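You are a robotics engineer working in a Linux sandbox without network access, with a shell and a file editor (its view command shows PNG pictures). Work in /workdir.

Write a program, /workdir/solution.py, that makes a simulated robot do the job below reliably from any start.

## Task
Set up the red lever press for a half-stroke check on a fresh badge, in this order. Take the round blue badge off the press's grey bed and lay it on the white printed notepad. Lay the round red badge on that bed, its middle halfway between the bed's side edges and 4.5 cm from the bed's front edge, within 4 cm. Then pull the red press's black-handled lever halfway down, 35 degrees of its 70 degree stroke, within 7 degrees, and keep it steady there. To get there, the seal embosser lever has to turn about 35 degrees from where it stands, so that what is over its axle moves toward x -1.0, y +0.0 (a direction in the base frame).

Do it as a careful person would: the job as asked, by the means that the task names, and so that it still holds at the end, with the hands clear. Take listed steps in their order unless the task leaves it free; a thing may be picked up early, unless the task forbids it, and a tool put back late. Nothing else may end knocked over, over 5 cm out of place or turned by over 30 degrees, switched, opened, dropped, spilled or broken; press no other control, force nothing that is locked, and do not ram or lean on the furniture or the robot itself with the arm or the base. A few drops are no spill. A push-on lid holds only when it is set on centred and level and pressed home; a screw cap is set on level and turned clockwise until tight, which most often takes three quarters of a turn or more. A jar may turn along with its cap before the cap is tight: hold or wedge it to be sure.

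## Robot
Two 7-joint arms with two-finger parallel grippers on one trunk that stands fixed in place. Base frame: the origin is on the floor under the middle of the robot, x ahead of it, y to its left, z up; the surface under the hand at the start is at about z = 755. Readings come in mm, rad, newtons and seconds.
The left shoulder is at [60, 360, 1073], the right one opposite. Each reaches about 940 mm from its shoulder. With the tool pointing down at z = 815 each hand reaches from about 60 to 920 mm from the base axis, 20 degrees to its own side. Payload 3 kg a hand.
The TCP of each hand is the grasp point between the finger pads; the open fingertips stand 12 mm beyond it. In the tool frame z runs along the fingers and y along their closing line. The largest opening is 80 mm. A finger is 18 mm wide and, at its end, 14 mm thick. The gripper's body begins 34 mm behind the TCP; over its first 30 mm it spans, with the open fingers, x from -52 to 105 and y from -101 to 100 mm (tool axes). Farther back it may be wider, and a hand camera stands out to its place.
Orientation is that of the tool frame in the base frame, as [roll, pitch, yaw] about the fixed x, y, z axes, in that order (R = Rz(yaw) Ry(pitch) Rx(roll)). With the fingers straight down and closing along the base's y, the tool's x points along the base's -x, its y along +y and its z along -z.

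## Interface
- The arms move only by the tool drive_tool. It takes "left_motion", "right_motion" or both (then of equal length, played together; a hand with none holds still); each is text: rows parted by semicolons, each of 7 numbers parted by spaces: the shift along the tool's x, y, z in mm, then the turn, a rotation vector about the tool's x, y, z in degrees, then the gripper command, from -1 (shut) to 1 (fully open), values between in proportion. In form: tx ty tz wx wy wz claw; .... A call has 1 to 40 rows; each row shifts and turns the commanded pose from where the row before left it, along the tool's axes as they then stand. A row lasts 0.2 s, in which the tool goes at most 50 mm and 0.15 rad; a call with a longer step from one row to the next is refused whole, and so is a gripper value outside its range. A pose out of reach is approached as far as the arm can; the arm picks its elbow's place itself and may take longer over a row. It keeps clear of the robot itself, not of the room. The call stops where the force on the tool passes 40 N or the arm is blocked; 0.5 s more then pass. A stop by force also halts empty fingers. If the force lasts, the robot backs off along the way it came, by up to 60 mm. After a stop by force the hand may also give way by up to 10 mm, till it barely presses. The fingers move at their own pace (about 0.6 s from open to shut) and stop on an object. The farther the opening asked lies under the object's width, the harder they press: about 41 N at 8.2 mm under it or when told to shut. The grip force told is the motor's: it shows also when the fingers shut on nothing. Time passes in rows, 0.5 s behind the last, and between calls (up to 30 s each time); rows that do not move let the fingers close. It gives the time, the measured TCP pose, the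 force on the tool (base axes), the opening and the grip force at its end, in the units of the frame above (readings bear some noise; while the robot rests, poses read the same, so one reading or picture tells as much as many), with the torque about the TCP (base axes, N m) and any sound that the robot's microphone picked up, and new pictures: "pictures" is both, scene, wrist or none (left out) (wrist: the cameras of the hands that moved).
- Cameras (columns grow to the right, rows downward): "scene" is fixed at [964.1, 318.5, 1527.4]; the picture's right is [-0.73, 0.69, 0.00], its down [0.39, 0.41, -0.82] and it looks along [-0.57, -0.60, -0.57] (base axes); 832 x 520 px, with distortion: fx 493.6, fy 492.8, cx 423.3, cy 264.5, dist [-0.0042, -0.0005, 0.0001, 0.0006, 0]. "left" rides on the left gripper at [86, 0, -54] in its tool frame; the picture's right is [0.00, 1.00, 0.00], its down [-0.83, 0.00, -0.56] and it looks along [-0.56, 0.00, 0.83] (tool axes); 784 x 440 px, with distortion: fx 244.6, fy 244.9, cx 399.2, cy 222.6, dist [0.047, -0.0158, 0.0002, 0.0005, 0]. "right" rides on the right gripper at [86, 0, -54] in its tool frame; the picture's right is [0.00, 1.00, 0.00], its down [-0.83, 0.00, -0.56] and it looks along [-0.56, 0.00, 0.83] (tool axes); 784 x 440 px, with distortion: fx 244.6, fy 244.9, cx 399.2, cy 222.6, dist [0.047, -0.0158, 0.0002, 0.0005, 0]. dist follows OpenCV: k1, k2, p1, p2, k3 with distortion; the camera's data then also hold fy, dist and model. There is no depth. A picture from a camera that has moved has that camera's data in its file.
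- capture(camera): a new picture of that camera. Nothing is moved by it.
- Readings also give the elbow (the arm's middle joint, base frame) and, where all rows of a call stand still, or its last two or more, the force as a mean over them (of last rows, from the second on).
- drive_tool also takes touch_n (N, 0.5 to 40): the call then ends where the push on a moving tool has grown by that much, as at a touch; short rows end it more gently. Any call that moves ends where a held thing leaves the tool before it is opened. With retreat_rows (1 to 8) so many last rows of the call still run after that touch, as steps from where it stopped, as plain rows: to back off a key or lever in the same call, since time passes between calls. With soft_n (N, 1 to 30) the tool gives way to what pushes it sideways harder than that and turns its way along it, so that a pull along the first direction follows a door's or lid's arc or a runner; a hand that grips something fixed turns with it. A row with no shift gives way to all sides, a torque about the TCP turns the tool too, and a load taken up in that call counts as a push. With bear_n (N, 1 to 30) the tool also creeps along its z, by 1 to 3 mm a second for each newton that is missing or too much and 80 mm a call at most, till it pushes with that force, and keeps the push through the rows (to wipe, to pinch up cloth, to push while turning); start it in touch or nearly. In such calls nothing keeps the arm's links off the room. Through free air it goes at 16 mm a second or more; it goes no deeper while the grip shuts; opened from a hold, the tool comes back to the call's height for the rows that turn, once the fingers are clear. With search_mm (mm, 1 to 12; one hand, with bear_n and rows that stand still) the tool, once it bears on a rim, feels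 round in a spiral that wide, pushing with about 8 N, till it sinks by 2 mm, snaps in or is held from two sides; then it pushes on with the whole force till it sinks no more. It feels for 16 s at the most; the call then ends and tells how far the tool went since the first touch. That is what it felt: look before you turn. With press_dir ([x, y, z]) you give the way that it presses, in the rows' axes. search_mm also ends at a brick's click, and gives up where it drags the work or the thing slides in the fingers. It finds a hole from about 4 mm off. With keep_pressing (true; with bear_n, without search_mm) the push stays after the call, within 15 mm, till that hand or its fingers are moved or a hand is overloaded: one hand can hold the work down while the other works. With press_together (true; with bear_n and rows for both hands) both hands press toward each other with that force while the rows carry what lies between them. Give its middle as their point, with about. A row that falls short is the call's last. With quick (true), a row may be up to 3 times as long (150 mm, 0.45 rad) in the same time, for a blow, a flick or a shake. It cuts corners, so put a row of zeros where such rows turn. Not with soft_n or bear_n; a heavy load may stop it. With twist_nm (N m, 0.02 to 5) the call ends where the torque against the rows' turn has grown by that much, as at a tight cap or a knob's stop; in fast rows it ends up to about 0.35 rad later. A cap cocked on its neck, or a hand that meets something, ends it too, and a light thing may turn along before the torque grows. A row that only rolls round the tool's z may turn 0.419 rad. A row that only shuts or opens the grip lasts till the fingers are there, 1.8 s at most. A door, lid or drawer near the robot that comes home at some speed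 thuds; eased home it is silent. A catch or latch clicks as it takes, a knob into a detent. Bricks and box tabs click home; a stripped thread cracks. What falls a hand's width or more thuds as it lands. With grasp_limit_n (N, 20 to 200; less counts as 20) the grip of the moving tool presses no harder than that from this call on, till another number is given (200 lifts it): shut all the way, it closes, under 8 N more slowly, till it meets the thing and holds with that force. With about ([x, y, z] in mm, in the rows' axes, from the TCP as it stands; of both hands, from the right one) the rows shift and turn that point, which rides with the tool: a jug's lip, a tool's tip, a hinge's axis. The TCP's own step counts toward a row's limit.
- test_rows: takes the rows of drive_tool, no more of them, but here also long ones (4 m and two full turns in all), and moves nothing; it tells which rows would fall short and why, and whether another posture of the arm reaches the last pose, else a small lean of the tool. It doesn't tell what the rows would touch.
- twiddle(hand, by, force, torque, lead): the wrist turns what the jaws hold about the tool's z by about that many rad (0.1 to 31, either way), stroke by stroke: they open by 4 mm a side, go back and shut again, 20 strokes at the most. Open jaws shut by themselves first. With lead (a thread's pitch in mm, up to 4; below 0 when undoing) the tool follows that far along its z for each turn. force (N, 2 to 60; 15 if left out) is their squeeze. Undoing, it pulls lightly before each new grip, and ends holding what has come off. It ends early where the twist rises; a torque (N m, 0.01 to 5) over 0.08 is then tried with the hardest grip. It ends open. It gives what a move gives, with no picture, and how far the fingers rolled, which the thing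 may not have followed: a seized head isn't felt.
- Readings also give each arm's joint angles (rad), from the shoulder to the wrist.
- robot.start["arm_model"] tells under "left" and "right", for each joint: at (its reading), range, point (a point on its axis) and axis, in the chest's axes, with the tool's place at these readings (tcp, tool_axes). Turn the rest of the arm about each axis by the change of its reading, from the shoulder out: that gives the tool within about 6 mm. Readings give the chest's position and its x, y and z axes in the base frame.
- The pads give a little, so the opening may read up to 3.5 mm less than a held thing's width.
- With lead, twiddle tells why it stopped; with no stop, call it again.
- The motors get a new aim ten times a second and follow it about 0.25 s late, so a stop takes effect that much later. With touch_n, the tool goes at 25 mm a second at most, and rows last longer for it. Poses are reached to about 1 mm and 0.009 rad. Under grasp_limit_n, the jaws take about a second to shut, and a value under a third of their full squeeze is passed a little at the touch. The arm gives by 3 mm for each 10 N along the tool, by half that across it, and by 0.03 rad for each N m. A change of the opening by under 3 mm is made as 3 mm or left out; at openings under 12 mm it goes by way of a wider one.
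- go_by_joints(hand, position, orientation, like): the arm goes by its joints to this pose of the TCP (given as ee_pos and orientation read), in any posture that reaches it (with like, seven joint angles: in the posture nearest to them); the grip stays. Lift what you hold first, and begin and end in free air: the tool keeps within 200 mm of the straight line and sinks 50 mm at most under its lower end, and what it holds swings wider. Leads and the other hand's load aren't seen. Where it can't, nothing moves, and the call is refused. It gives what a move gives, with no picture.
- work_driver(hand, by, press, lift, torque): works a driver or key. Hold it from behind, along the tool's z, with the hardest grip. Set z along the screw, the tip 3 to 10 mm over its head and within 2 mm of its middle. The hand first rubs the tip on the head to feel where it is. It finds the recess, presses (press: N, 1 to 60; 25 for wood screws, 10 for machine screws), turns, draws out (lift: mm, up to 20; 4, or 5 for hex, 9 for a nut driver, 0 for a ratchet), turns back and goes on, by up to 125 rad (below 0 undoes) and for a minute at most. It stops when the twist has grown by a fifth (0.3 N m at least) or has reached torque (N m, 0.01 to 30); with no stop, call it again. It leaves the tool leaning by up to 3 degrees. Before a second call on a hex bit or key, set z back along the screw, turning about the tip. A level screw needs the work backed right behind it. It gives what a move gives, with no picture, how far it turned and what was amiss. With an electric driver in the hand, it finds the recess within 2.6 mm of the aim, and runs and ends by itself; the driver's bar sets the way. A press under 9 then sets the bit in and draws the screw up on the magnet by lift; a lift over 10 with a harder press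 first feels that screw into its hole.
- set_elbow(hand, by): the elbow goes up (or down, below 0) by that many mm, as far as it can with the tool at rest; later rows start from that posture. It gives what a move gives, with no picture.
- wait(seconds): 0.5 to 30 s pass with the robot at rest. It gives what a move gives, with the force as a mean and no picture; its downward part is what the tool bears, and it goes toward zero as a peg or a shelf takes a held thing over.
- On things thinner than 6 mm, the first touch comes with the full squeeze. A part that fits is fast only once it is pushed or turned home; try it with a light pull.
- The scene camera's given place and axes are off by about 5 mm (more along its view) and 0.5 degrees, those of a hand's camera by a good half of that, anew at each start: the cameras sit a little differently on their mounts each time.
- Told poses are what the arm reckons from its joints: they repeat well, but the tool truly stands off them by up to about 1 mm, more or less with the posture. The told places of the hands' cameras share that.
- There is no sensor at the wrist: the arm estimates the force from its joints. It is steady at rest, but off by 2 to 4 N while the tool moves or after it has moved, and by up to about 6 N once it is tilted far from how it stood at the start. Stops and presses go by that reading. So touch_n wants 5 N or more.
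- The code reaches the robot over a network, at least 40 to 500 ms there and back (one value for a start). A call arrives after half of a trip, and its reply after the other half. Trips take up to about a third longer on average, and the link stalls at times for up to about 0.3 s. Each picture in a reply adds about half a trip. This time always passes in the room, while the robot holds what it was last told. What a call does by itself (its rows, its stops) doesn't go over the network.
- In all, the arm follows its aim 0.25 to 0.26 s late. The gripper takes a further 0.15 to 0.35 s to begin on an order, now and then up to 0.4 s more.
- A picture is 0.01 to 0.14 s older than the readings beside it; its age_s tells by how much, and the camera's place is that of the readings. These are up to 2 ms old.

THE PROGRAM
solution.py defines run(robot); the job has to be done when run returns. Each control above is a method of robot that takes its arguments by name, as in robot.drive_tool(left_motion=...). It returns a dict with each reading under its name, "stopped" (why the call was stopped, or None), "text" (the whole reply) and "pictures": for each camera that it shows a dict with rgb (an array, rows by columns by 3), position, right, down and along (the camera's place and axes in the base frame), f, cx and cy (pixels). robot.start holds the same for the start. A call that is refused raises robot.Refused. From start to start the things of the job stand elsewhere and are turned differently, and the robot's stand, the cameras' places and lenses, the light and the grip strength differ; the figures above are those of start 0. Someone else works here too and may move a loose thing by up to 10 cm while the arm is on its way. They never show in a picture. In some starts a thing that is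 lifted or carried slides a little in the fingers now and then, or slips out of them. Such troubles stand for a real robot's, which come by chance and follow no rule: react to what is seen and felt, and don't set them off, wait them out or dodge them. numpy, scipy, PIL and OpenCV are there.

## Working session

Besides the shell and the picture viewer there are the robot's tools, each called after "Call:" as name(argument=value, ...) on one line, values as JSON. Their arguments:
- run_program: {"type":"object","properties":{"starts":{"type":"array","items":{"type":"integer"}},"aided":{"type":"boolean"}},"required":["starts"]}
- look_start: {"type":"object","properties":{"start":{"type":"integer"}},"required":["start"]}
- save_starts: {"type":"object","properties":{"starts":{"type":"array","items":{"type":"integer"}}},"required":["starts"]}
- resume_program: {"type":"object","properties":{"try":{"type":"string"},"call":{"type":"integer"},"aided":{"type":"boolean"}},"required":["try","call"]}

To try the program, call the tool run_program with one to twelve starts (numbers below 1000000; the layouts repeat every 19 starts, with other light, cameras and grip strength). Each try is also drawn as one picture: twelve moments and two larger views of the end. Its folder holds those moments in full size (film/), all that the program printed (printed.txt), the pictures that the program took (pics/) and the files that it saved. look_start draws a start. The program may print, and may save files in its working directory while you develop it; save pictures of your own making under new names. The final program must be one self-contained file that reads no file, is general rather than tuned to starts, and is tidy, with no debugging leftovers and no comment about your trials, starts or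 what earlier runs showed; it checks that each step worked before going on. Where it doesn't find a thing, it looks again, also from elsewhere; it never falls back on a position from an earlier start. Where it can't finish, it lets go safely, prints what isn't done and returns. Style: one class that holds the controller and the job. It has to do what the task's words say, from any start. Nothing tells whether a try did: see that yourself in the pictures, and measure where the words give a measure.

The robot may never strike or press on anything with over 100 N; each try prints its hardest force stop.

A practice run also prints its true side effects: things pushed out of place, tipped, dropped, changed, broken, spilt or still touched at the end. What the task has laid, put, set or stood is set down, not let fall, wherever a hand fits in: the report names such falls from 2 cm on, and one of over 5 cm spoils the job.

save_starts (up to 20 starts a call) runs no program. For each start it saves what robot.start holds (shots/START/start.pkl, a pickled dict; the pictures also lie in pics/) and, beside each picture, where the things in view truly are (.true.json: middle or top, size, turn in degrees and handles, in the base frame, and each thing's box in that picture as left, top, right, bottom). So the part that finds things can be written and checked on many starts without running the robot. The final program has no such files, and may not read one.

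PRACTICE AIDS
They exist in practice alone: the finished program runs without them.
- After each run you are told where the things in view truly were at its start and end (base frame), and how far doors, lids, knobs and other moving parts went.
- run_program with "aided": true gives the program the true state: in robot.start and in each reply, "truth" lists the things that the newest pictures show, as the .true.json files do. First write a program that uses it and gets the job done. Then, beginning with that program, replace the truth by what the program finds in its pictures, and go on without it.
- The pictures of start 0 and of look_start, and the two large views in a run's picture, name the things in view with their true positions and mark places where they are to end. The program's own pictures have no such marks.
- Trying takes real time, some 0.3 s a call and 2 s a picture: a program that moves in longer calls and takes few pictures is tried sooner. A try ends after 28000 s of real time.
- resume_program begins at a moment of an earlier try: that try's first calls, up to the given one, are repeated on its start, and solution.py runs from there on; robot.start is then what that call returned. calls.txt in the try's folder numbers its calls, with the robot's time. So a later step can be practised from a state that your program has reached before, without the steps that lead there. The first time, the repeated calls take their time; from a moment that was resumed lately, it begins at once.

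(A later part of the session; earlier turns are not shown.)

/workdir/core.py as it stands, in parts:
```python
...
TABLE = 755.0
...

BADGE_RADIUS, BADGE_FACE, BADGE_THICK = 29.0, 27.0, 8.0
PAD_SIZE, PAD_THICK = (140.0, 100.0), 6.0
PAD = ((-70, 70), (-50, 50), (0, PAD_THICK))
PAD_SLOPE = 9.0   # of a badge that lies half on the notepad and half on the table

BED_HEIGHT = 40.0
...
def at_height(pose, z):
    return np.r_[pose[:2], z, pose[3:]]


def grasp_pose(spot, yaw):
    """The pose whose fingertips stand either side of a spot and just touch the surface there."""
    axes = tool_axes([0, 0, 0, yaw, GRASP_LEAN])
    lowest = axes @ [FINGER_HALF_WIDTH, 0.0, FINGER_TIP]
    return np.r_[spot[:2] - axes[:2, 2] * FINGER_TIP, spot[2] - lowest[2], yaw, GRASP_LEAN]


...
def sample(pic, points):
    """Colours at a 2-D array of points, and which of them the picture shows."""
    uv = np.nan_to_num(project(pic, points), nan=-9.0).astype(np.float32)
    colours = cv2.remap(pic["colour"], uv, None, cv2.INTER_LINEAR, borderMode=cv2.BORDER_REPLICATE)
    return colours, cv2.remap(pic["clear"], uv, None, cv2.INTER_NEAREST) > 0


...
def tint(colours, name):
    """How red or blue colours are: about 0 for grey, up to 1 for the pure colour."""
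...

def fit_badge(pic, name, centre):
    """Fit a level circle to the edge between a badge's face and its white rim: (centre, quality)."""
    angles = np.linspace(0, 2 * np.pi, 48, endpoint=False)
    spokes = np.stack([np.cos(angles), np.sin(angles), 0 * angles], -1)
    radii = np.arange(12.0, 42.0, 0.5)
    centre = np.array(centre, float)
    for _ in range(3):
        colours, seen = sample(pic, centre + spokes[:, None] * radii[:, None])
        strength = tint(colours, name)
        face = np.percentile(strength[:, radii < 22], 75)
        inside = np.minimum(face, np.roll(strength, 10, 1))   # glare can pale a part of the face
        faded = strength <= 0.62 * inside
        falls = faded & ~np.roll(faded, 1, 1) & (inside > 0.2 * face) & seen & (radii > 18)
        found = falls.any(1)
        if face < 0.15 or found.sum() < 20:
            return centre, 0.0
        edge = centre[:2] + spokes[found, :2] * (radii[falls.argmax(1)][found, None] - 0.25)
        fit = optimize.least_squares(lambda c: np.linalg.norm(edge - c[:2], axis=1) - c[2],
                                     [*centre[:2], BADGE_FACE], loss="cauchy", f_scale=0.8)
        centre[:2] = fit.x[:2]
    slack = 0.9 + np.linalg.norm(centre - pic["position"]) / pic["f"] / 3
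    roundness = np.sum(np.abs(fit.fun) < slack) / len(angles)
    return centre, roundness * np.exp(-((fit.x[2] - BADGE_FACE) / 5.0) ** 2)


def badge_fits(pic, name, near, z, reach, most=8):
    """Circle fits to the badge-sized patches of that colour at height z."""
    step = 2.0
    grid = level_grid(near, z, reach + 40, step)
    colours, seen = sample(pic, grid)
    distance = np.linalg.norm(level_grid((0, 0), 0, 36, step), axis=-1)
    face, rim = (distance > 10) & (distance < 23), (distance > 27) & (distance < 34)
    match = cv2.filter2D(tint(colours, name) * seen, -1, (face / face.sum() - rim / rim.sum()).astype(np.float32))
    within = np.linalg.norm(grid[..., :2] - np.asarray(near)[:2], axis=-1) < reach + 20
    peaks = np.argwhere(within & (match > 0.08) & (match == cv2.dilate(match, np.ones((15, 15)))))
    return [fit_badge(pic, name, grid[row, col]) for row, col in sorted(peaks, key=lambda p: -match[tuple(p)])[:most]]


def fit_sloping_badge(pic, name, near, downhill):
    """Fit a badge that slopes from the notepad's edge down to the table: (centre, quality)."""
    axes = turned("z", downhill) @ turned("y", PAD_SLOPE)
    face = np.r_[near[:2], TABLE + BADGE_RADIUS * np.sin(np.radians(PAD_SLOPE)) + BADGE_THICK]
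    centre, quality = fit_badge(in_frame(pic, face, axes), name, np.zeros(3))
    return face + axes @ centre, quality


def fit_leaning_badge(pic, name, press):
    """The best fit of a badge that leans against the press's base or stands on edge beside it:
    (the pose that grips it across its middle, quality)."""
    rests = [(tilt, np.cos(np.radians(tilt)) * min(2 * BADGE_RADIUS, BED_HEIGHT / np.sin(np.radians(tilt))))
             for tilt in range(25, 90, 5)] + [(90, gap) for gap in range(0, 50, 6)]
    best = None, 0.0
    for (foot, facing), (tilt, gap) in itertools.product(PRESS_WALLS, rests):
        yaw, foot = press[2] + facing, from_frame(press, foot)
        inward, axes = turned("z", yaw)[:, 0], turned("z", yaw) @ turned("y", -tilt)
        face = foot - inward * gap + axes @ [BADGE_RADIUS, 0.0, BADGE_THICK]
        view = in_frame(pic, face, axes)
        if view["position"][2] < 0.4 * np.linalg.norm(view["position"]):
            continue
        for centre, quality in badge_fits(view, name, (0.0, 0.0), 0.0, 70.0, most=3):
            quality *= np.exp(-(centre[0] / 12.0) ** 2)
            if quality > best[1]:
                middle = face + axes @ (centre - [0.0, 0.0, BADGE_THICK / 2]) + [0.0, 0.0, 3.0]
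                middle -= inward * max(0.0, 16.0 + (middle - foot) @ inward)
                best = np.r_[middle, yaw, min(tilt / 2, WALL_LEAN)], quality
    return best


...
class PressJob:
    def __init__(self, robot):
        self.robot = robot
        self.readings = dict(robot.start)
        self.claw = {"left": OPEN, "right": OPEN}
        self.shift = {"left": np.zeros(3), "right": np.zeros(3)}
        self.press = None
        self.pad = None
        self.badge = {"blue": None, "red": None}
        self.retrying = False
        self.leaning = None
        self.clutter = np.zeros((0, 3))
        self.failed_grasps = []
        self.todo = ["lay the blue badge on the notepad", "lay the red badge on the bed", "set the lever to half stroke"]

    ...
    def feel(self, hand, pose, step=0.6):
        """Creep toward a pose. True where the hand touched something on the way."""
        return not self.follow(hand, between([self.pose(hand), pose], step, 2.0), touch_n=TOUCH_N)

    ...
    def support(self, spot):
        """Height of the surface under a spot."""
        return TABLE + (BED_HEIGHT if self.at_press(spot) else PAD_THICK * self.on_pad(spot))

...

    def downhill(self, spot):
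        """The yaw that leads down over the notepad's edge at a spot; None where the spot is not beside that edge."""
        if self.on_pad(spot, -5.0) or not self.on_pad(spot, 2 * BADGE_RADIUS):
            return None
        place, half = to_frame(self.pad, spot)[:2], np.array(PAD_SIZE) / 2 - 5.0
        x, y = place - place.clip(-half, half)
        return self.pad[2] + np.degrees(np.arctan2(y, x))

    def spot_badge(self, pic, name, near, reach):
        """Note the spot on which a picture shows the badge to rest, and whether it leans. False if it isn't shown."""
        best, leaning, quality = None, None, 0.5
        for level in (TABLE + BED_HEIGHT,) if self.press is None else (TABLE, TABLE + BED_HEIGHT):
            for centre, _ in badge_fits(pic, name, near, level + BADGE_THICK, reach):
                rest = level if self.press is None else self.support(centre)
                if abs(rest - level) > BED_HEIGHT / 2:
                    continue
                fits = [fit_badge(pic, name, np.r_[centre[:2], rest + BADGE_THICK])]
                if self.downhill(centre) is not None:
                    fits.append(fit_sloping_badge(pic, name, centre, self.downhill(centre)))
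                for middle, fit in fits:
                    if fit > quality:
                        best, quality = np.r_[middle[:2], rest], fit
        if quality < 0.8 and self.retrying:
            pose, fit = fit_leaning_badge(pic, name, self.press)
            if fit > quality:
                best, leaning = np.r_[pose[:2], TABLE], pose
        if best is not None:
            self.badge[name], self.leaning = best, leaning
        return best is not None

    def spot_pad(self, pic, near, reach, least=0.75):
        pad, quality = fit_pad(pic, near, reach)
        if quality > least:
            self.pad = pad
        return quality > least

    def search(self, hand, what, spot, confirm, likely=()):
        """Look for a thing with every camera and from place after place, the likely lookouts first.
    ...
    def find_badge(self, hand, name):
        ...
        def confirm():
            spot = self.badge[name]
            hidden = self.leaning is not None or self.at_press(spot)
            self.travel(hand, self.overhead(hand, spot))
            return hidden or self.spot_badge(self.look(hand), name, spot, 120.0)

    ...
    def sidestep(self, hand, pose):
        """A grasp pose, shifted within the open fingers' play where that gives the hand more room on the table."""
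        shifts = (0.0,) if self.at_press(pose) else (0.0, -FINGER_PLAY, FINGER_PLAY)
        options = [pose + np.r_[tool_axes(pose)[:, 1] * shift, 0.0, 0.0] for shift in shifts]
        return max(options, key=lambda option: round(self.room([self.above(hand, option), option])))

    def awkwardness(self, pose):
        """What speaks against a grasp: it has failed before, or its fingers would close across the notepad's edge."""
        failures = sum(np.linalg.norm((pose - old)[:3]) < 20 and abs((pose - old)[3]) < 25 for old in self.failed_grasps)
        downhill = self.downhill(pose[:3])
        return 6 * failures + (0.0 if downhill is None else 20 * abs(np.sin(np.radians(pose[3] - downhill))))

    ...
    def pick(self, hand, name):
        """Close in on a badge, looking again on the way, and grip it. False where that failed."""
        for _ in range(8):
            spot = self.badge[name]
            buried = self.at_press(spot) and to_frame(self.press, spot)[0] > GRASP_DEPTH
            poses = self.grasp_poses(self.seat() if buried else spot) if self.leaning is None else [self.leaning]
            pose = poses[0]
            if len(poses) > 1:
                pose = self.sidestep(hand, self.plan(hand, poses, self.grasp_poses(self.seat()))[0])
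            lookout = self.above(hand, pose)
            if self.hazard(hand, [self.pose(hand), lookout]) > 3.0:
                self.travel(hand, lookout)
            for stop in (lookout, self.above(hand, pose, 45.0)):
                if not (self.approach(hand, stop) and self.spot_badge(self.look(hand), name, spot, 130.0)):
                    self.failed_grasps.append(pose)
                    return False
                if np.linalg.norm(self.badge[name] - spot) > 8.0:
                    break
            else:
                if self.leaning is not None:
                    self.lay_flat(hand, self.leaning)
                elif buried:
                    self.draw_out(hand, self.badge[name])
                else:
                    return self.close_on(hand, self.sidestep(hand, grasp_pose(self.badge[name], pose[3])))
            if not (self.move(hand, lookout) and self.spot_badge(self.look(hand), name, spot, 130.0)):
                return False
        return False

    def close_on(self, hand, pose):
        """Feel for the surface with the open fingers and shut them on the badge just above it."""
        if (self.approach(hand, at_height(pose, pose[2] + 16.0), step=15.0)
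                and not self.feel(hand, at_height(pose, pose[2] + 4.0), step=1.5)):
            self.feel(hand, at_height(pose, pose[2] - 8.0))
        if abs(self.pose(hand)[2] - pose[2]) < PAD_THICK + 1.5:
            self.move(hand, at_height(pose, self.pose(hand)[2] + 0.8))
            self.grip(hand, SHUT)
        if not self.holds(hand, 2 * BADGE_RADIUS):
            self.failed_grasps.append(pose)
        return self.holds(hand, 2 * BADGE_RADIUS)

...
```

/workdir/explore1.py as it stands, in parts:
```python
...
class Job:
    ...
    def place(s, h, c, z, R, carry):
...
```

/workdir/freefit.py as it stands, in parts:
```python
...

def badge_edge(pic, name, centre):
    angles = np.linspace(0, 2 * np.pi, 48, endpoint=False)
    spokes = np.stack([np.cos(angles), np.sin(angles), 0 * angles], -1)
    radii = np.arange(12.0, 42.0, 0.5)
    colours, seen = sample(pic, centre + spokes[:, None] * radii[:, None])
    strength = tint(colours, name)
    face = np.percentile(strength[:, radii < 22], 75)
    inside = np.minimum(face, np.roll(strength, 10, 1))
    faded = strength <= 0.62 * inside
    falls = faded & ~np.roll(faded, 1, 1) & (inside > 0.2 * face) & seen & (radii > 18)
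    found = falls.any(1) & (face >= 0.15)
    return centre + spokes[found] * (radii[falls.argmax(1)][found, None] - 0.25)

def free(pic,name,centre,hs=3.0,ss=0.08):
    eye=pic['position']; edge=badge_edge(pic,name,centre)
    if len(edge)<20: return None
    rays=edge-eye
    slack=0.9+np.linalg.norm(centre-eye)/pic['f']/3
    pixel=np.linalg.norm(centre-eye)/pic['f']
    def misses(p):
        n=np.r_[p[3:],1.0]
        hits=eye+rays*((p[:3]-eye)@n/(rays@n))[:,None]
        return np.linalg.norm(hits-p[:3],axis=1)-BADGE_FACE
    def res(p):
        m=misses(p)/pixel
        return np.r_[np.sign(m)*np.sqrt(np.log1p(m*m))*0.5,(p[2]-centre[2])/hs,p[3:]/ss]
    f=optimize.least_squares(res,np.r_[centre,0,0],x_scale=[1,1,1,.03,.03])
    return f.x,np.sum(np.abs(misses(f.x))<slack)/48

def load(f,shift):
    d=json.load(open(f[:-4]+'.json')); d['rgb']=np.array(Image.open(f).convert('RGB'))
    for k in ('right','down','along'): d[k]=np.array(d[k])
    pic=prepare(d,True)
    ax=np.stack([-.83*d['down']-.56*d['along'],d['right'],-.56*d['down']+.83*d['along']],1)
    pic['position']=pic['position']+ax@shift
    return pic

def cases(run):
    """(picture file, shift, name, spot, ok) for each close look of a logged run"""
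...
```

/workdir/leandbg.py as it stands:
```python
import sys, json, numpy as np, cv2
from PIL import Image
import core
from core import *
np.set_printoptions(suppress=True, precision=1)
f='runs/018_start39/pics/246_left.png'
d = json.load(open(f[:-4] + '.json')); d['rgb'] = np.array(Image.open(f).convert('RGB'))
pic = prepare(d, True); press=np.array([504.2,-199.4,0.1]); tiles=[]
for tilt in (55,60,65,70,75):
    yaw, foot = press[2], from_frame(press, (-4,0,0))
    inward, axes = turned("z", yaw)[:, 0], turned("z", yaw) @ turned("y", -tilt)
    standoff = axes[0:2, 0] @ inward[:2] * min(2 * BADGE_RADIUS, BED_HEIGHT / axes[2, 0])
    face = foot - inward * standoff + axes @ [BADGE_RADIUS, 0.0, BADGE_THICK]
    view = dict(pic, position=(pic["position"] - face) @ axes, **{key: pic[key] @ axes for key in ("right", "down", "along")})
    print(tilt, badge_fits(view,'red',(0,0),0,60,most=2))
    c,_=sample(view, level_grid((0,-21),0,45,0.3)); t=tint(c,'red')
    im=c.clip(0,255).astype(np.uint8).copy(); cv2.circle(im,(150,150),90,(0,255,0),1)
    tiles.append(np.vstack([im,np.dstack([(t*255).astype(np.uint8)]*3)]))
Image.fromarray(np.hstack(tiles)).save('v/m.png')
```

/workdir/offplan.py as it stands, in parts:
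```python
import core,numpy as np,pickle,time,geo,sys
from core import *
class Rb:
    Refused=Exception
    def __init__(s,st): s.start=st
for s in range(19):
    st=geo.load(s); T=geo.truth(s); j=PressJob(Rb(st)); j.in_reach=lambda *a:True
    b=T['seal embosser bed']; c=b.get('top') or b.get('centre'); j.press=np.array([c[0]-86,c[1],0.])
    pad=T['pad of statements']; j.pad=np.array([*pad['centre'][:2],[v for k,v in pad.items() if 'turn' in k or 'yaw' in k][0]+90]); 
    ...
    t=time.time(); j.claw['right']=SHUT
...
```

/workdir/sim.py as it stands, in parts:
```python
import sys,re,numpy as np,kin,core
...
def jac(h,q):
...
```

```bash
cd /workdir && ls -d runs/*/log.txt | wc -l && cat > freestat.py <<'E'
import sys,glob,pickle,numpy as np
from multiprocessing import Pool
import freefit as F, core as C
F.BADGE_FACE=27.4
def one(run):
    out=[]
    try:
        for f,sh,name,spot,ok in F.cases(run):
            pic=F.load(f,sh); c,q=C.fit_badge(pic,name,spot+[0,0,8.]); r=F.free(pic,name,c,hs=6.0,ss=0.12)
            if r is None: continue
            p,q2=r
            out.append((f,name,ok,np.linalg.norm(c-pic['position']),q,q2,p[2]-c[2],np.degrees(np.arctan(np.hypot(*p[3:]))),np.linalg.norm(p[:2]-c[:2]),spot[2]))
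    except Exception as e: return []
    return out
if __name__=='__main__':
    runs=[r[:-8] for r in sorted(glob.glob('runs/*/log.txt'))]
    res=sum(Pool(8).map(one,runs),[])
    pickle.dump(res,open('freestat.pkl','wb'))
    A=np.array([r[2:] for r in res],float); print(len(res),len({r[0].split('/')[1] for r in res}))
    for lo,hi in ((0,170),(170,300),(300,700)):
      for lab,zsel in (('table/pad',A[:,7]<780),('bed',A[:,7]>780)):
        m=(A[:,1]>lo)&(A[:,1]<hi)&(A[:,2]>0.95)&zsel
        print(lo,hi,lab,m.sum(),'dz',np.percentile(A[m,4],[0,1,10,50,90,99,100]).round(1),'slope',np.percentile(A[m,5],[50,90,99,100]).round(1),'dxy',np.percentile(A[m,6],[50,99,100]).round(1))
    for r in res:
        if r[9]<780 and r[3]<300 and (r[4]<0.95 or abs(r[6])>2 or r[7]>3) and '5734' not in r[0]: print(r[0][5:].replace('/pics',''),r[1],int(r[2]),'dist %3.0f q %.2f free %.2f dz %.1f slope %.1f dxy %.1f rest %.0f'%r[3:])
E
nproc; python3 freestat.py
```

```text
69
2
679 58
0 170 table/pad 67 dz [-1.9 -1.1 -0.1  1.   1.5  2.3  2.6] slope [1.2 1.7 1.9 2.1] dxy [1.2 3.2 3.8]
0 170 bed 62 dz [-0.2 -0.2  0.4  1.1  1.6  2.2  2.2] slope [1.  1.5 1.7 1.7] dxy [1.5 2.9 3.1]
170 300 table/pad 127 dz [-3.6 -3.2 -1.3 -0.   1.5  2.1  2.6] slope [1.4 2.1 2.6 2.8] dxy [0.6 2.3 2.9]
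170 300 bed 168 dz [-2.  -1.4 -0.7  0.9  1.7  2.1  3.4] slope [1.4 2.1 2.5 2.8] dxy [0.9 3.  3.4]
300 700 table/pad 96 dz [-3.9 -3.9 -3.7 -2.8 -1.6 -1.1 -0.8] slope [4.4 6.1 6.8 6.8] dxy [0.6 1.1 1.2]
300 700 bed 79 dz [-4.2 -4.1 -3.2 -2.  -1.  -0.5 -0.5] slope [2.7 4.7 6.7 7. ] dxy [0.5 1.  1. ]
004_start4/062_left.png red 1 dist 132 q 0.81 free 0.83 dz 1.3 slope 0.4 dxy 1.9 rest 755
005_start1/045_right.png blue 1 dist 216 q 0.98 free 1.00 dz 2.6 slope 0.5 dxy 2.2 rest 761
005_start13/064_left.png red 1 dist 169 q 0.79 free 0.81 dz 0.3 slope 1.8 dxy 0.3 rest 755
005_start3/063_left.png red 1 dist 204 q 0.99 free 1.00 dz -2.7 slope 2.1 dxy 2.4 rest 755
005_start5/060_left.png red 1 dist 141 q 0.98 free 1.00 dz 2.1 slope 1.2 dxy 2.8 rest 755
005_start7/074_left.png red 1 dist 134 q 0.81 free 0.81 dz 1.0 slope 1.0 dxy 1.3 rest 755
005_start8/046_right.png blue 1 dist 216 q 0.98 free 1.00 dz 2.1 slope 1.0 dxy 1.7 rest 761
005_start8/063_left.png red 1 dist 206 q 1.00 free 1.00 dz -3.4 slope 1.4 dxy 2.9 rest 755
006_start1/069_left.png red 1 dist 170 q 0.85 free 0.92 dz -2.0 slope 1.6 dxy 3.9 rest 755
006_start1/074_left.png red 1 dist 211 q 1.00 free 1.00 dz -2.6 slope 0.9 dxy 2.2 rest 755
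007_start15/071_left.png red 1 dist 140 q 0.95 free 1.00 dz 2.6 slope 0.9 dxy 3.8 rest 755
010_start28/049_right.png blue 1 dist 214 q 1.00 free 1.00 dz -2.3 slope 0.9 dxy 1.9 rest 761
010_start33/069_right.png blue 1 dist 212 q 0.99 free 1.00 dz 2.1 slope 1.9 dxy 0.8 rest 761
022_start70/072_right.png blue 1 dist 209 q 1.00 free 1.00 dz -3.6 slope 0.8 dxy 1.8 rest 761
044_start5846/054_right.png blue 1 dist 211 q 0.37 free 1.00 dz 3.2 slope 8.5 dxy 2.1 rest 755
044_start5846/056_right.png blue 1 dist 142 q 0.18 free 1.00 dz 4.4 slope 9.1 dxy 5.6 rest 755
044_start5900/105_left.png red 1 dist 217 q 1.00 free 1.00 dz -2.2 slope 0.9 dxy 1.9 rest 755
```

```bash
cd /workdir && cp core_v6.py core.py && python3 - <<'E'
s=open('core.py').read()
def rep(a,b):
    global s
    assert s.count(a)==1,(s.count(a),a)
    s=s.replace(a,b)
def cut(a,b,new):
    global s
    i=s.index(a); j=s.index(b,i); s=s[:i]+new+s[j:]
rep("""BADGE_RADIUS, BADGE_FACE, BADGE_THICK = 29.0, 27.0, 8.0
""","""BADGE_RADIUS, BADGE_THICK = 29.0, 8.0
BADGE_FACE, BADGE_FACE_CLOSE = 27.0, 27.6   # the radius of its coloured face, as it shows from afar and from close by
SPOKES = np.array([(np.cos(angle), np.sin(angle), 0.0) for angle in np.arange(48) * np.pi / 24])
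""")
rep("""PAD_SLOPE = 9.0   # of a badge that lies half on the notepad and half on the table
""","")
cut("def fit_badge(pic, name, centre):","def badge_fits(",'''def badge_edge(pic, name, centre):
    """Points, level with the centre, at which a badge's face gives way to its white rim."""
    radii = np.arange(12.0, 42.0, 0.5)
    colours, seen = sample(pic, centre + SPOKES[:, None] * radii[:, None])
    strength = tint(colours, name)
    face = np.percentile(strength[:, radii < 22], 75)
    inside = np.minimum(face, np.roll(strength, 10, 1))   # glare can pale a part of the face
    faded = strength <= 0.62 * inside
    falls = faded & ~np.roll(faded, 1, 1) & (inside > 0.2 * face) & seen & (radii > 18)
    found = falls.any(1) & (face >= 0.15)
    return centre + SPOKES[found] * (radii[falls.argmax(1)][found, None] - 0.25)


def roundness(pic, centre, misses):
    """The share of a badge's edge that lies on a fitted circle."""
    slack = 0.9 + np.linalg.norm(centre - pic["position"]) / pic["f"] / 3
    return np.sum(np.abs(misses) < slack) / len(SPOKES)


def fit_badge(pic, name, centre):
    """Fit a level circle to a badge's face: (centre, quality)."""
    centre = np.array(centre, float)
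    for _ in range(3):
        edge = badge_edge(pic, name, centre)[:, :2]
        if len(edge) < 20:
            return centre, 0.0
        fit = optimize.least_squares(lambda c: np.linalg.norm(edge - c[:2], axis=1) - c[2],
                                     [*centre[:2], BADGE_FACE], loss="cauchy", f_scale=0.8)
        centre[:2] = fit.x[:2]
    return centre, roundness(pic, centre, fit.fun) * np.exp(-((fit.x[2] - BADGE_FACE) / 5.0) ** 2)


''')
cut("def fit_sloping_badge(","def fit_leaning_badge(",'''def fit_raised_badge(pic, name, near):
    """From close by, fit a badge that lies on something thin or slopes off it: (centre, fall per mm in x and y, quality)."""
    eye, guess, limits = pic["position"], np.r_[near, 0.0, 0.0], np.array([25.0, 25.0, 18.0, 0.22, 0.22])
    rays = badge_edge(pic, name, near) - eye
    if len(rays) < 30 or np.linalg.norm(near - eye) > 300.0:
        return near, np.zeros(2), 0.0

    def misses(circle):
        normal = np.r_[circle[3:], 1.0]
        hits = eye + rays * ((circle[:3] - eye) @ normal / (rays @ normal))[:, None]
        return np.linalg.norm(hits - circle[:3], axis=1) - BADGE_FACE_CLOSE

    fit = optimize.least_squares(misses, guess, bounds=(guess - limits, guess + limits), x_scale=limits,
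                                 loss="soft_l1", f_scale=0.5)
    return fit.x[:3], fit.x[3:], roundness(pic, fit.x[:3], fit.fun)


''')
rep("""        self.leaning = None
        self.clutter""","""        self.leaning = None
        self.slopes = []
        self.clutter""")
cut("    def downhill(self, spot):","    def spot_pad(",'''    def downhill(self, spot):
        """The yaw in which a badge at a spot was last seen to slope down; None where none was."""
        return next((yaw for place, yaw in self.slopes[::-1] if np.linalg.norm(place[:2] - spot[:2]) < 12.0), None)

    def resting_places(self, pic, name, near, reach):
        """The ways in which a badge may rest where a picture shows its colour: (spot, fall per mm, quality)."""
        thickness = np.array([0.0, 0.0, BADGE_THICK])
        for level in (TABLE + BED_HEIGHT,) if self.press is None else (TABLE, TABLE + BED_HEIGHT):
            for centre, _ in badge_fits(pic, name, near, level + BADGE_THICK, reach):
                rest = level if self.press is None else self.support(centre)
                if abs(rest - level) < BED_HEIGHT / 2:
                    centre, quality = fit_badge(pic, name, np.r_[centre[:2], rest] + thickness)
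                    yield centre - thickness, np.zeros(2), quality
                    if level == TABLE:
                        centre, fall, quality = fit_raised_badge(pic, name, centre)
                        yield centre - thickness, fall, quality - 0.06

    def spot_badge(self, pic, name, near, reach):
        """Note the spot on which a picture shows the badge to rest, and how it lies there. False if it isn't shown."""
        spot, fall, quality = max(self.resting_places(pic, name, near, reach), key=lambda place: place[2],
                                  default=(None, None, 0.0))
        leaning, fit = fit_leaning_badge(pic, name, self.press) if self.retrying and quality < 0.9 else (None, 0.0)
        if max(quality, fit) <= 0.5:
            return False
        if fit > quality:
            self.badge[name], self.leaning = np.r_[leaning[:2], TABLE], leaning
        else:
            self.badge[name], self.leaning = spot, None
            if np.linalg.norm(fall) > 0.06:
                self.slopes.append((spot, np.degrees(np.arctan2(fall[1], fall[0]))))
        return True

''')
rep('''it has failed before, or its fingers would close across the notepad's edge."""''','''it has failed before, or its fingers would close along the badge's slope."""''')
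rep("""            spot = self.badge[name]
            buried =""","""            spot, level = self.badge[name], self.downhill(self.badge[name]) is None
            buried =""")
rep("""                if np.linalg.norm(self.badge[name] - spot) > 8.0:
""","""                if np.linalg.norm((self.badge[name] - spot)[:2]) > 8.0 or (level and self.downhill(spot) is not None):
""")
rep("""                    return self.close_on(hand, self.sidestep(hand, grasp_pose(self.badge[name], pose[3])))
""","""                    return self.close_on(hand, self.badge[name], pose[3])
""")
rep('''    def close_on(self, hand, pose):
        """Feel for the surface with the open fingers and shut them on the badge just above it."""
''','''    def close_on(self, hand, spot, yaw):
        """Feel for the surface with the open fingers and shut them on the badge just above it.
        At a badge that lies on some other thing, they go no lower than the badge."""
        pose = self.sidestep(hand, grasp_pose(spot, yaw))
        depth = 8.0 if spot[2] < self.support(spot) + 2.0 else 0.0
''')
rep("""step=1.5)):
            self.feel(hand, at_height(pose, pose[2] - 8.0))
""","""step=1.5)):
            self.feel(hand, at_height(pose, pose[2] - depth))
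""")
open('core.py','w').write(s)
E
python3 -c "import core" && awk 'length>128{print FILENAME": "FNR": "length}' core.py; cat leantest.py | head -60; grep -l "lay_flat\|leaning" runs/*/log.txt | head
```

```text
import sys, json, glob, time, numpy as np
from PIL import Image
import core
np.set_printoptions(suppress=True, precision=1)
def load(f):
    d = json.load(open(f[:-4] + '.json')); d['rgb'] = np.array(Image.open(f).convert('RGB'))
    return d
run = sys.argv[1]; press = np.array(eval(sys.argv[2])); name = sys.argv[3]
for f in sorted(glob.glob(run + '/pics/*.png')):
    d = load(f)
    if 'position' not in d: print(d.keys()); break
    pic = core.prepare(d, 'scene' not in f)
    t = time.time(); pose, q = core.fit_leaning_badge(pic, name, press)
    print(f[-14:], None if pose is None else np.r_[core.to_frame(press, pose[:3]), pose[3:]], round(q, 2), round(time.time() - t, 2))
```

```bash
cd /workdir && grep -h "runs/" leandbg.py sim.py sim2.py valbadge.py offplan.py | head; grep -l "tilt [2-9][0-9]" runs/*/log.txt; cat > regress.py <<'E'
import sys,glob,re,os,pickle,numpy as np,json
from multiprocessing import Pool
from PIL import Image
import freefit as F, core as N, core_v5 as O
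class R: start={}
def one(run):
    out=[]
    L=open(run+'/log.txt').read().split('\n')
    try: sh=dict(zip(('left','right'),[np.array(eval(re.search(r'-> (\[.*?\])',l)[1])) for l in L if 'camera_shift' in l]))
    except Exception: return out
    if len(sh)<2: return out
    pics=sorted(f for f in glob.glob(run+'/pics/*.png') if not os.path.basename(f).startswith('000'))
    k=-1; press=pad=None
    for l in L:
        m=re.match(r'#\d+ capture (\w+)',l)
        if m: k+=1; cam=m[1]
        m=re.match(r'\s+fit_press -> \((\[.*?\])',l)
        if m: press=np.array(eval(m[1]))
        m=re.match(r'\s+fit_pad -> \((\[.*?\]),(\S+)\)',l)
        if m and float(m[2])>.75: pad=np.array(eval(m[1]))
        m=re.match(r'\s+spot_badge\(\{..\},(\w+),(\[.*?\]),(\S+)\) -> (\w+)',l)
        if m and cam!='scene' and k<len(pics) and cam in pics[k]:
            pic=F.load(pics[k],sh[cam]); r=[]
            for M in (O,N):
                j=M.PressJob(R); j.press,j.pad,j.retrying=press,pad,press is not None
                ok=j.spot_badge(pic,m[1],np.array(eval(m[2])),float(m[3]))
                r.append((ok,j.badge[m[1]],j.leaning is not None,getattr(j,'slopes',[])))
            out.append((pics[k],m[1],r))
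    return out
if __name__=='__main__':
    runs=sys.argv[1:] or [r[:-8] for r in sorted(glob.glob('runs/*/log.txt'))]
    res=sum(Pool(2).map(one,runs,1),[]); n=0
    for f,name,(o,w) in res:
        if o[0]!=w[0] or (o[0] and (np.linalg.norm(o[1]-w[1])>0.2 or o[2]!=w[2])) or w[3]:
            n+=1; print(f[5:].replace('/pics',''),name,'old',o[0],None if o[1] is None else o[1].round(1),'lean'*o[2],'new',w[0],None if w[1] is None else w[1].round(1),'lean'*w[2],[round(y) for _,y in w[3]])
    print(len(res),'looks,',n,'differ')
E
time python3 regress.py
```

```text
f='runs/018_start39/pics/246_left.png'
for r in sorted(glob.glob('runs/00[5-7]*') + glob.glob('runs/010*')):
runs/017_start39/log.txt
runs/018_start39/log.txt
runs/019_start39/log.txt
runs/020_start39/log.txt
044_start5734/092_left.png red old True [582.4  71.5 755. ]  new True [577.7  74.3 761.5]  []
044_start5734/095_left.png red old True [585.4  69.3 755. ]  new True [577.7  73.9 761.1]  []
044_start5734/097_left.png red old True [582.2  71.9 755. ]  new True [577.7  74.6 761.3]  []
044_start5734/100_left.png red old True [582.   71.8 755. ]  new True [577.6  74.3 761.3]  []
044_start5734/103_left.png red old True [585.   69.9 755. ]  new True [577.9  74.  760.9]  []
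044_start5734/120_left.png red old True [582.6  72.5 755. ]  new True [577.9  75.3 761.6]  []
044_start5734/122_left.png red old True [585.9  70.  755. ]  new True [578.4  74.6 760.9]  []
044_start5734/125_left.png red old True [582.6  72.7 755. ]  new True [578.1  75.4 761.4]  []
044_start5734/128_left.png red old True [582.4  72.7 755. ]  new True [577.8  75.4 761.7]  []
044_start5734/130_left.png red old True [585.9  70.7 755. ]  new True [578.3  75.  761.2]  []
044_start5734/147_left.png red old True [542.8  46.9 755. ]  new True [539.9  47.3 758.6]  [-78]
044_start5734/150_left.png red old False None  new True [539.6  46.8 759.1]  [-82]
044_start5734/158_left.png red old True [542.   45.6 755. ]  new True [539.9  47.3 758.6]  [-81]
044_start5734/160_left.png red old False None  new True [539.5  46.8 759.1]  [-85]
044_start5734/168_left.png red old True [542.6  48.3 755. ]  new True [539.2  47.  759.5]  [-73]
044_start5734/170_left.png red old False None  new True [539.5  46.6 759.6]  [-78]
044_start5734/178_left.png red old True [541.   44.7 755. ]  new True [540.2  46.7 758.2]  [-86]
044_start5734/180_left.png red old False None  new True [539.9  46.4 759. ]  [-88]
044_start5734/188_left.png red old True [541.6  49.7 755. ]  new True [539.3  46.8 759.1]  [-71]
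044_start5734/190_left.png red old False None  new True [539.4  46.8 759.3]  [-80]
044_start5734/198_left.png red old True [539.7  44.7 755. ]  new True [540.2  46.2 757.6]  [-89]
044_start5734/200_left.png red old False None  new True [539.6  46.  758.6]  [-90]
044_start5734/209_left.png red old True [543.2  47.  755. ]  new True [539.7  47.3 759.2]  [-77]
044_start5734/211_left.png red old False None  new True [539.9  46.8 758.8]  [-82]
044_start5734/219_left.png red old True [538.   44.9 755. ]  new True [539.4  45.9 757.3]  [-92]
044_start5734/221_left.png red old False None  new True [539.1  45.7 758.4]  [-93]
044_start5734/229_left.png red old True [542.   45.8 755. ]  new True [540.   47.1 758.3]  [-81]
044_start5734/231_left.png red old False None  new True [539.7  46.7 759.2]  [-85]
044_start5846/047_right.png blue old True [ 506.5 -323.7  755. ]  new True [ 507.6 -323.6  755. ]  []
044_start5846/049_right.png blue old True [ 506.9 -323.5  755. ]  new True [ 507.6 -323.8  755. ]  []
044_start5846/054_right.png blue old True [ 506.3 -323.1  755. ]  new True [ 507.5 -322.4  758.7]  [33]
044_start5846/056_right.png blue old True [ 505.  -323.4  755. ]  new True [ 507.2 -322.1  759.1]  [36]
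906 looks, 32 differ
real	2m3.002s
user	3m50.658s
sys	0m4.322s
```

```bash
cd /workdir && tail -25 runs/033_start45678/solution.py; grep -n "camera_shift\|fit_press\|fit_pad" runs/044_start5734/log.txt runs/044_start5846/log.txt | cut -c1-140; ls runs | grep -E "^(017|018|019|020|021|022|023|029|03[0-3])"; python3 - <<'E'
import regress as R
for run in ('runs/017_start39','runs/018_start39','runs/019_start39','runs/020_start39'):
    r=R.one(run); print(run,len(r),sum(x[2][0][2] for x in r),sum(x[2][1][2] for x in r))
E
```

```text
        return [(to_frame(j.pad, t['centre']).round().tolist(), t['tilt']) for t in j.readings['truth'] if t['name'] == 'blue badge blank']
    try:
        for (x, y) in DROPS:
            if j.holds(hand, 58):
                spot = from_frame(j.pad, (x, y, 0.0))
                *way, pose = j.plan(hand, [j.pose(hand)], j.grasp_poses(spot))
                j.carry(hand, *way[1:])
                j.grip(hand, OPEN)
            j.rise(hand); j.wait(1.0)
            print((x, y), tr())
            j.retrying = True
            for attempt in range(4):
                j.find_pad(hand)
                if not len(j.clutter): j.map_clutter(hand)
                j.find_badge(hand, 'blue')
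                print('   seen', to_frame(j.pad, j.badge['blue']).round(), j.leaning is not None, 'pad', j.pad.round())
                if j.wrist_room(hand, j.pose(hand)) < 2 * WRIST_ROOM and j.rise(hand): j.swing_elbow_out(hand)
                if j.pick(hand, 'blue'):
                    print('   picked', tr(), j.pose(hand).round(1)); break
                print('   pick failed', tr(), j.pose(hand).round(1)); j.let_go(hand); j.rise(hand)
            else:
                break
        print(j.bring_to_pad(hand), j.lies_right(j.look(hand), 'blue'), tr())
    finally:
        open('log.txt', 'w').write('\n'.join(_LOG) + '\n')
runs/044_start5734/log.txt:4:    camera_shift -> [-0.6, 0.0, -2.1] cpu 0.1
runs/044_start5734/log.txt:8:    camera_shift -> [-6.9, -2.4, 4.8] cpu 0.1
runs/044_start5734/log.txt:20:    fit_press -> ([404.8, -150.3, 0.0],0.65) cpu 0.3
runs/044_start5734/log.txt:23:    fit_pad -> ([461.1, -416.2, 78.0],0.91) cpu 1.3
runs/044_start5734/log.txt:28:    fit_pad -> ([461.1, -416.2, 78.0],0.92) cpu 0.2
runs/044_start5734/log.txt:64:    fit_pad -> ([459.2, -415.8, 78.0],0.60) cpu 0.2
runs/044_start5734/log.txt:73:    fit_pad -> ([461.1, -416.2, 78.0],0.93) cpu 0.2
runs/044_start5846/log.txt:4:    camera_shift -> [-1.2, 0.0, 2.1] cpu 0.1
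runs/044_start5846/log.txt:8:    camera_shift -> [-0.6, 3.0, 0.0] cpu 0.1
runs/044_start5846/log.txt:20:    fit_press -> ([505.9, -149.6, -0.2],0.63) cpu 0.2
runs/044_start5846/log.txt:23:    fit_pad -> ([463.0, -371.6, 126.0],0.93) cpu 1.3
runs/044_start5846/log.txt:28:    fit_pad -> ([463.0, -371.6, 126.0],0.93) cpu 0.2
runs/044_start5846/log.txt:66:    fit_pad -> ([463.0, -371.6, 126.0],0.90) cpu 1.4
runs/044_start5846/log.txt:70:    fit_pad -> ([464.1, -373.2, 126.0],0.90) cpu 0.2
runs/044_start5846/log.txt:103:    fit_pad -> ([463.2, -368.8, 129.0],0.60) cpu 0.2
runs/044_start5846/log.txt:112:    fit_pad -> ([462.7, -371.6, 126.0],0.92) cpu 0.2
017_start39
018_start39
019_start39
020_start39
021_start39
022_start57
022_start59
022_start61
022_start62
022_start63
022_start65
022_start67
022_start70
022_start74
022_start75
023_start62
029_start12345
029_start2001
029_start23456
029_start3417
029_start34567
029_start45678
029_start5120
029_start56789
029_start67890
029_start7733
029_start78901
029_start9002
030_start45678
031_start45678
032_start45678
033_start45678
runs/017_start39 0 0 0
runs/018_start39 0 0 0
runs/019_start39 0 0 0
runs/020_start39 0 0 0
```

```bash
cd /workdir && tail -45 runs/033_start45678/solution.py | head -22; for r in 017 018 019 020 021; do echo == $r; tail -42 runs/${r}_start39/solution.py | grep -n "press =\|shift\|press,"; ls runs/${r}_start39/pics | grep -c png; done
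```

```text
                if n == 'capture': _LOG.append(f"#{s.n} capture {k['camera']}")
                for t in r.get('truth') or []:
                    if t['name'] in ('blue badge blank', 'red badge blank', 'pad of statements') and s.T.get(t['name']) != (t['centre'], t['tilt']):
                        s.T[t['name']] = (t['centre'], t['tilt']); _LOG.append(f"  TRUTH {t['name']} {t['centre']} tilt {t['tilt']}")
                return r
            return w
    return Spy
_Spy = _wrap()
def run(robot):
    try:
        PressJob(_Spy(robot)).run()
    finally:
        open('log.txt', 'w').write('\n'.join(_LOG) + '\n')
DROPS = [(-30, 62), (80, 10), (-72, 0), (-76, 54), (60, 70), (110, 40), (0, 85), (10, -62)]

def run(robot):
    j = PressJob(_Spy(robot))
    j.press = np.array([455.0, -150.0, 0.0]); j.pad = np.array([462.0, -422.0, 62.0]); j.claw['right'] = SHUT
    hand = 'right'
    def tr():
        return [(to_frame(j.pad, t['centre']).round().tolist(), t['tilt']) for t in j.readings['truth'] if t['name'] == 'blue badge blank']
    try:
== 017
24:    j.press = np.array([504.2, -199.4, 0.1]); j.pad = np.array([449.3, -425.6, 27.0]); j.shift['left'] = np.array([0.3, -0.3, -0.6])
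29:            g = grasp_pose(from_frame(j.press, (x, y, 52.0)), 0.1)
36:            print((x, y), [(to_frame(j.press, t['centre']).round().tolist(), t['tilt']) for t in r if t['name'] == 'red badge blank'], j.spot_badge(pic, 'red', g, 130.0), j.badge['red'] is not None and to_frame(j.press, j.badge['red']).round())
9
== 018
17:    j.press = np.array([504.2, -199.4, 0.1]); j.pad = np.array([449.3, -425.6, 27.0]); j.shift['left'] = np.array([0.3, -0.3, -0.6])
21:        return [(to_frame(j.press, t['centre']).round().tolist(), t['tilt']) for t in j.readings['truth'] if t['name'] == 'red badge blank']
24:            g = grasp_pose(from_frame(j.press, (x, y, 52.0)), 0.1)
33:                print('   seen', to_frame(j.press, j.badge['red']).round(), j.leaning is not None and j.leaning[3:])
33
== 019
17:    j.press = np.array([504.2, -199.4, 0.1]); j.pad = np.array([449.3, -425.6, 27.0]); j.shift['left'] = np.array([0.3, -0.3, -0.6])
21:        return [(to_frame(j.press, t['centre']).round().tolist(), t['tilt']) for t in j.readings['truth'] if t['name'] == 'red badge blank']
24:            g = grasp_pose(from_frame(j.press, (x, y, 52.0)), 0.1)
33:                print('   seen', to_frame(j.press, j.badge['red']).round(), j.leaning is not None and j.leaning[3:])
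16
== 020
17:    j.press = np.array([504.2, -199.4, 0.1]); j.pad = np.array([449.3, -425.6, 27.0]); j.shift['left'] = np.array([0.3, -0.3, -0.6])
21:        return [(to_frame(j.press, t['centre']).round().tolist(), t['tilt']) for t in j.readings['truth'] if t['name'] == 'red badge blank']
24:            g = grasp_pose(from_frame(j.press, (x, y, 52.0)), 0.1)
33:                print('   seen', to_frame(j.press, j.badge['red']).round(), j.leaning is not None and j.leaning[3:])
22
== 021
17:    j.press = np.array([504.2, -199.4, 0.1]); j.pad = np.array([449.3, -425.6, 27.0]); j.shift['left'] = np.array([0.3, -0.3, -0.6])
21:        return [(to_frame(j.press, t['centre']).round().tolist(), t['tilt']) for t in j.readings['truth'] if t['name'] == 'red badge blank']
33:                print('   seen', to_frame(j.press, j.badge['red']).round(), j.leaning is not None and j.leaning[3:])
11
```

```bash
cd /workdir && cat > regress2.py <<'E'
import glob,numpy as np
import freefit as F, core as N, core_v5 as O
class R: start={}
def cmp(files,name,press,pad,near,sh):
    n=l=0
    for f in files:
        pic=F.load(f,sh); r=[]
        for M in (O,N):
            j=M.PressJob(R); j.press,j.pad,j.retrying=press,pad,True
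            ok=j.spot_badge(pic,name,near,250.); r.append((ok,j.badge[name],j.leaning is not None,getattr(j,'slopes',[])))
        o,w=r; n+=1; l+=o[2]
        if o[0]!=w[0] or (o[0] and (np.linalg.norm(o[1]-w[1])>0.2 or o[2]!=w[2])) or w[3]:
            print(f[5:].replace('/pics',''),'z%.0f'%pic['position'][2],'old',o[0],None if o[1] is None else o[1].round(1),'lean'*o[2],'new',w[0],None if w[1] is None else w[1].round(1),'lean'*w[2],[round(y) for _,y in w[3]])
    print(n,'pictures,',l,'leaning')
cmp(sorted(glob.glob('runs/01[789]_start39/pics/*left.png')+glob.glob('runs/02[01]_start39/pics/*left.png')),'red',np.array([504.2,-199.4,.1]),np.array([449.3,-425.6,27.]),np.array([500,-200,755.]),np.array([.3,-.3,-.6]))
cmp(sorted(glob.glob('runs/03[23]_start45678/pics/*right.png')),'blue',np.array([455.,-150,0]),np.array([462.,-422,62.]),np.array([462,-422,755.]),np.zeros(3))
E
python3 regress2.py
```

```text
83 pictures, 31 leaning
032_start45678/046_right.png z1235 old True [ 392.7 -419.7  755. ]  new True [ 392.  -418.9  755. ]  []
032_start45678/058_right.png z923 old True [ 392.2 -421.1  755. ]  new True [ 391.7 -420.7  759.3]  [153]
032_start45678/060_right.png z842 old True [ 391.5 -421.9  755. ]  new True [ 393.9 -424.5  762.8]  [162]
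032_start45678/073_right.png z1235 old True [ 398.7 -405.6  755. ]  new True [ 398.  -404.8  755. ]  []
032_start45678/086_right.png z924 old True [ 397.4 -407.   755. ]  new True [ 397.  -406.5  759.2]  [153]
032_start45678/088_right.png z841 old True [ 397.8 -408.7  755. ]  new True [ 400.7 -411.7  763.8]  [157]
032_start45678/118_right.png z841 old True [ 518.3 -425.3  755. ]  new True [ 511.  -423.3  760.2]  []
032_start45678/131_right.png z1234 old True [ 415.7 -496.5  755. ]  new True [ 416.6 -495.4  755. ]  []
032_start45678/133_right.png z1275 old True [ 414.4 -495.7  755. ]  new True [ 415.  -496.3  755. ]  []
032_start45678/134_right.png z1275 old True [ 414.5 -495.7  755. ]  new True [ 415.  -496.3  755. ]  []
032_start45678/141_right.png z923 old True [ 415.3 -494.7  755. ]  new True [ 418.3 -489.2  755. ]  []
032_start45678/145_right.png z1232 old True [ 416.6 -496.7  755. ]  new True [ 417.3 -495.3  755. ]  []
032_start45678/148_right.png z1274 old True [ 414.3 -495.5  755. ]  new True [ 414.7 -495.9  755. ]  []
032_start45678/149_right.png z1274 old True [ 414.3 -495.5  755. ]  new True [ 414.6 -495.9  755. ]  []
032_start45678/157_right.png z923 old True [ 415.4 -494.9  755. ]  new True [ 418.5 -489.3  755. ]  []
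032_start45678/162_right.png z1227 old True [ 416.6 -496.8  755. ]  new True [ 417.3 -495.3  755. ]  []
032_start45678/164_right.png z1274 old True [ 414.  -495.5  755. ]  new True [ 414.5 -495.9  755. ]  []
032_start45678/165_right.png z1274 old True [ 414.1 -495.6  755. ]  new True [ 414.5 -496.   755. ]  []
032_start45678/174_right.png z926 old True [ 418.3 -490.9  755. ]  new True [ 418.  -493.   757.6]  [-110]
032_start45678/177_right.png z1235 old True [ 415.9 -491.2  755. ]  new True [ 415.6 -492.4  755. ]  []
032_start45678/181_right.png z1275 old True [ 414.1 -495.6  755. ]  new True [ 414.7 -495.9  755. ]  []
032_start45678/182_right.png z1275 old True [ 414.1 -495.6  755. ]  new True [ 414.6 -496.   755. ]  []
032_start45678/192_right.png z924 old True [ 415.3 -494.8  755. ]  new True [ 418.5 -488.8  755. ]  []
033_start45678/050_right.png z1275 old True [ 387.4 -420.2  755. ]  new True [ 387.7 -420.2  755. ]  []
033_start45678/052_right.png z1276 old True [ 387.4 -419.4  755. ]  new True [ 387.8 -420.2  755. ]  []
033_start45678/063_right.png z924 old True [ 391.4 -420.3  755. ]  new True [ 391.3 -420.2  759.8]  [154]
033_start45678/065_right.png z842 old False None  new True [ 393.9 -425.   763.7]  [160]
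033_start45678/068_right.png z1234 old True [ 392.3 -419.   755. ]  new True [ 391.5 -418.1  755. ]  []
033_start45678/080_right.png z924 old True [ 391.4 -420.4  755. ]  new True [ 391.  -420.   759.4]  [154]
033_start45678/082_right.png z841 old True [ 388.  -414.3  755. ]  new True [ 393.1 -424.   762.4]  [168]
033_start45678/096_right.png z1234 old True [ 389.  -415.1  755. ]  new True [ 388.2 -414.3  755. ]  []
033_start45678/108_right.png z924 old True [ 388.4 -416.5  755. ]  new True [ 388.  -416.   759.2]  [154]
033_start45678/110_right.png z841 old True [ 388.9 -418.6  755. ]  new True [ 391.3 -421.   763.3]  [157]
033_start45678/112_right.png z1235 old True [ 389.  -414.7  755. ]  new True [ 388.3 -413.7  755. ]  []
033_start45678/124_right.png z923 old True [ 388.7 -416.6  755. ]  new True [ 388.4 -416.3  759.4]  [153]
033_start45678/126_right.png z841 old True [ 388.8 -418.4  755. ]  new True [ 391.8 -421.4  763.8]  [156]
033_start45678/138_right.png z1235 old True [ 385.5 -417.5  755. ]  new True [ 384.8 -416.5  755. ]  []
033_start45678/150_right.png z924 old True [ 385.  -418.8  755. ]  new True [ 384.2 -418.   758.7]  [154]
033_start45678/152_right.png z842 old True [ 385.5 -421.1  755. ]  new True [ 387.  -422.6  762.8]  [162]
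033_start45678/165_right.png z1234 old True [ 380.9 -477.2  755. ]  new True [ 380.2 -476.2  755. ]  []
033_start45678/169_right.png z1275 old True [ 376.2 -477.8  755. ]  new True [ 376.3 -478.   755. ]  []
033_start45678/170_right.png z1275 old True [ 376.1 -477.8  755. ]  new True [ 376.3 -477.9  755. ]  []
033_start45678/176_right.png z953 old True [ 380.1 -474.1  755. ]  new True [ 380.  -475.1  757.6]  [-111]
033_start45678/178_right.png z851 old True [ 381.3 -473.1  755. ]  new True [ 381.1 -475.2  758.4]  [-112]
033_start45678/190_right.png z1233 old True [ 418.8 -338.   755. ]  new True [ 419.2 -339.3  755. ]  []
033_start45678/195_right.png z1276 old True [ 417.8 -342.1  755. ]  new True [ 418.7 -342.2  755. ]  []
033_start45678/200_right.png z953 old True [ 419.6 -337.9  755. ]  new True [ 420.  -338.2  758.8]  [149]
033_start45678/202_right.png z853 old True [ 419.9 -337.2  755. ]  new True [ 420.6 -337.6  758.4]  [148]
033_start45678/217_right.png z1275 old True [ 469.8 -315.1  755. ]  new True [ 470.7 -314.4  755. ]  []
033_start45678/218_right.png z1275 old True [ 469.7 -315.2  755. ]  new True [ 470.7 -314.5  755. ]  []
033_start45678/220_right.png z1276 old True [ 470.2 -313.7  755. ]  new True [ 470.9 -313.9  755. ]  []
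033_start45678/243_right.png z1275 old True [ 377.6 -386.1  755. ]  new True [ 377.7 -385.7  755. ]  []
033_start45678/264_right.png z1235 old True [ 517.2 -446.6  755. ]  new True [ 517.8 -447.4  755. ]  []
033_start45678/267_right.png z1275 old True [ 517.1 -448.8  755. ]  new True [ 518.3 -448.9  755. ]  []
033_start45678/268_right.png z1275 old True [ 517.2 -449.   755. ]  new True [ 518.2 -449.   755. ]  []
033_start45678/270_right.png z1275 old True [ 517.4 -449.1  755. ]  new True [ 518. -449.  755.]  []
033_start45678/275_right.png z924 old True [ 518.4 -444.1  755. ]  new True [ 520.6 -446.1  756.6]  [-28]
033_start45678/277_right.png z841 old True [ 518.3 -442.8  755. ]  new True [ 520.9 -445.1  758.4]  [-27]
109 pictures, 0 leaning
```

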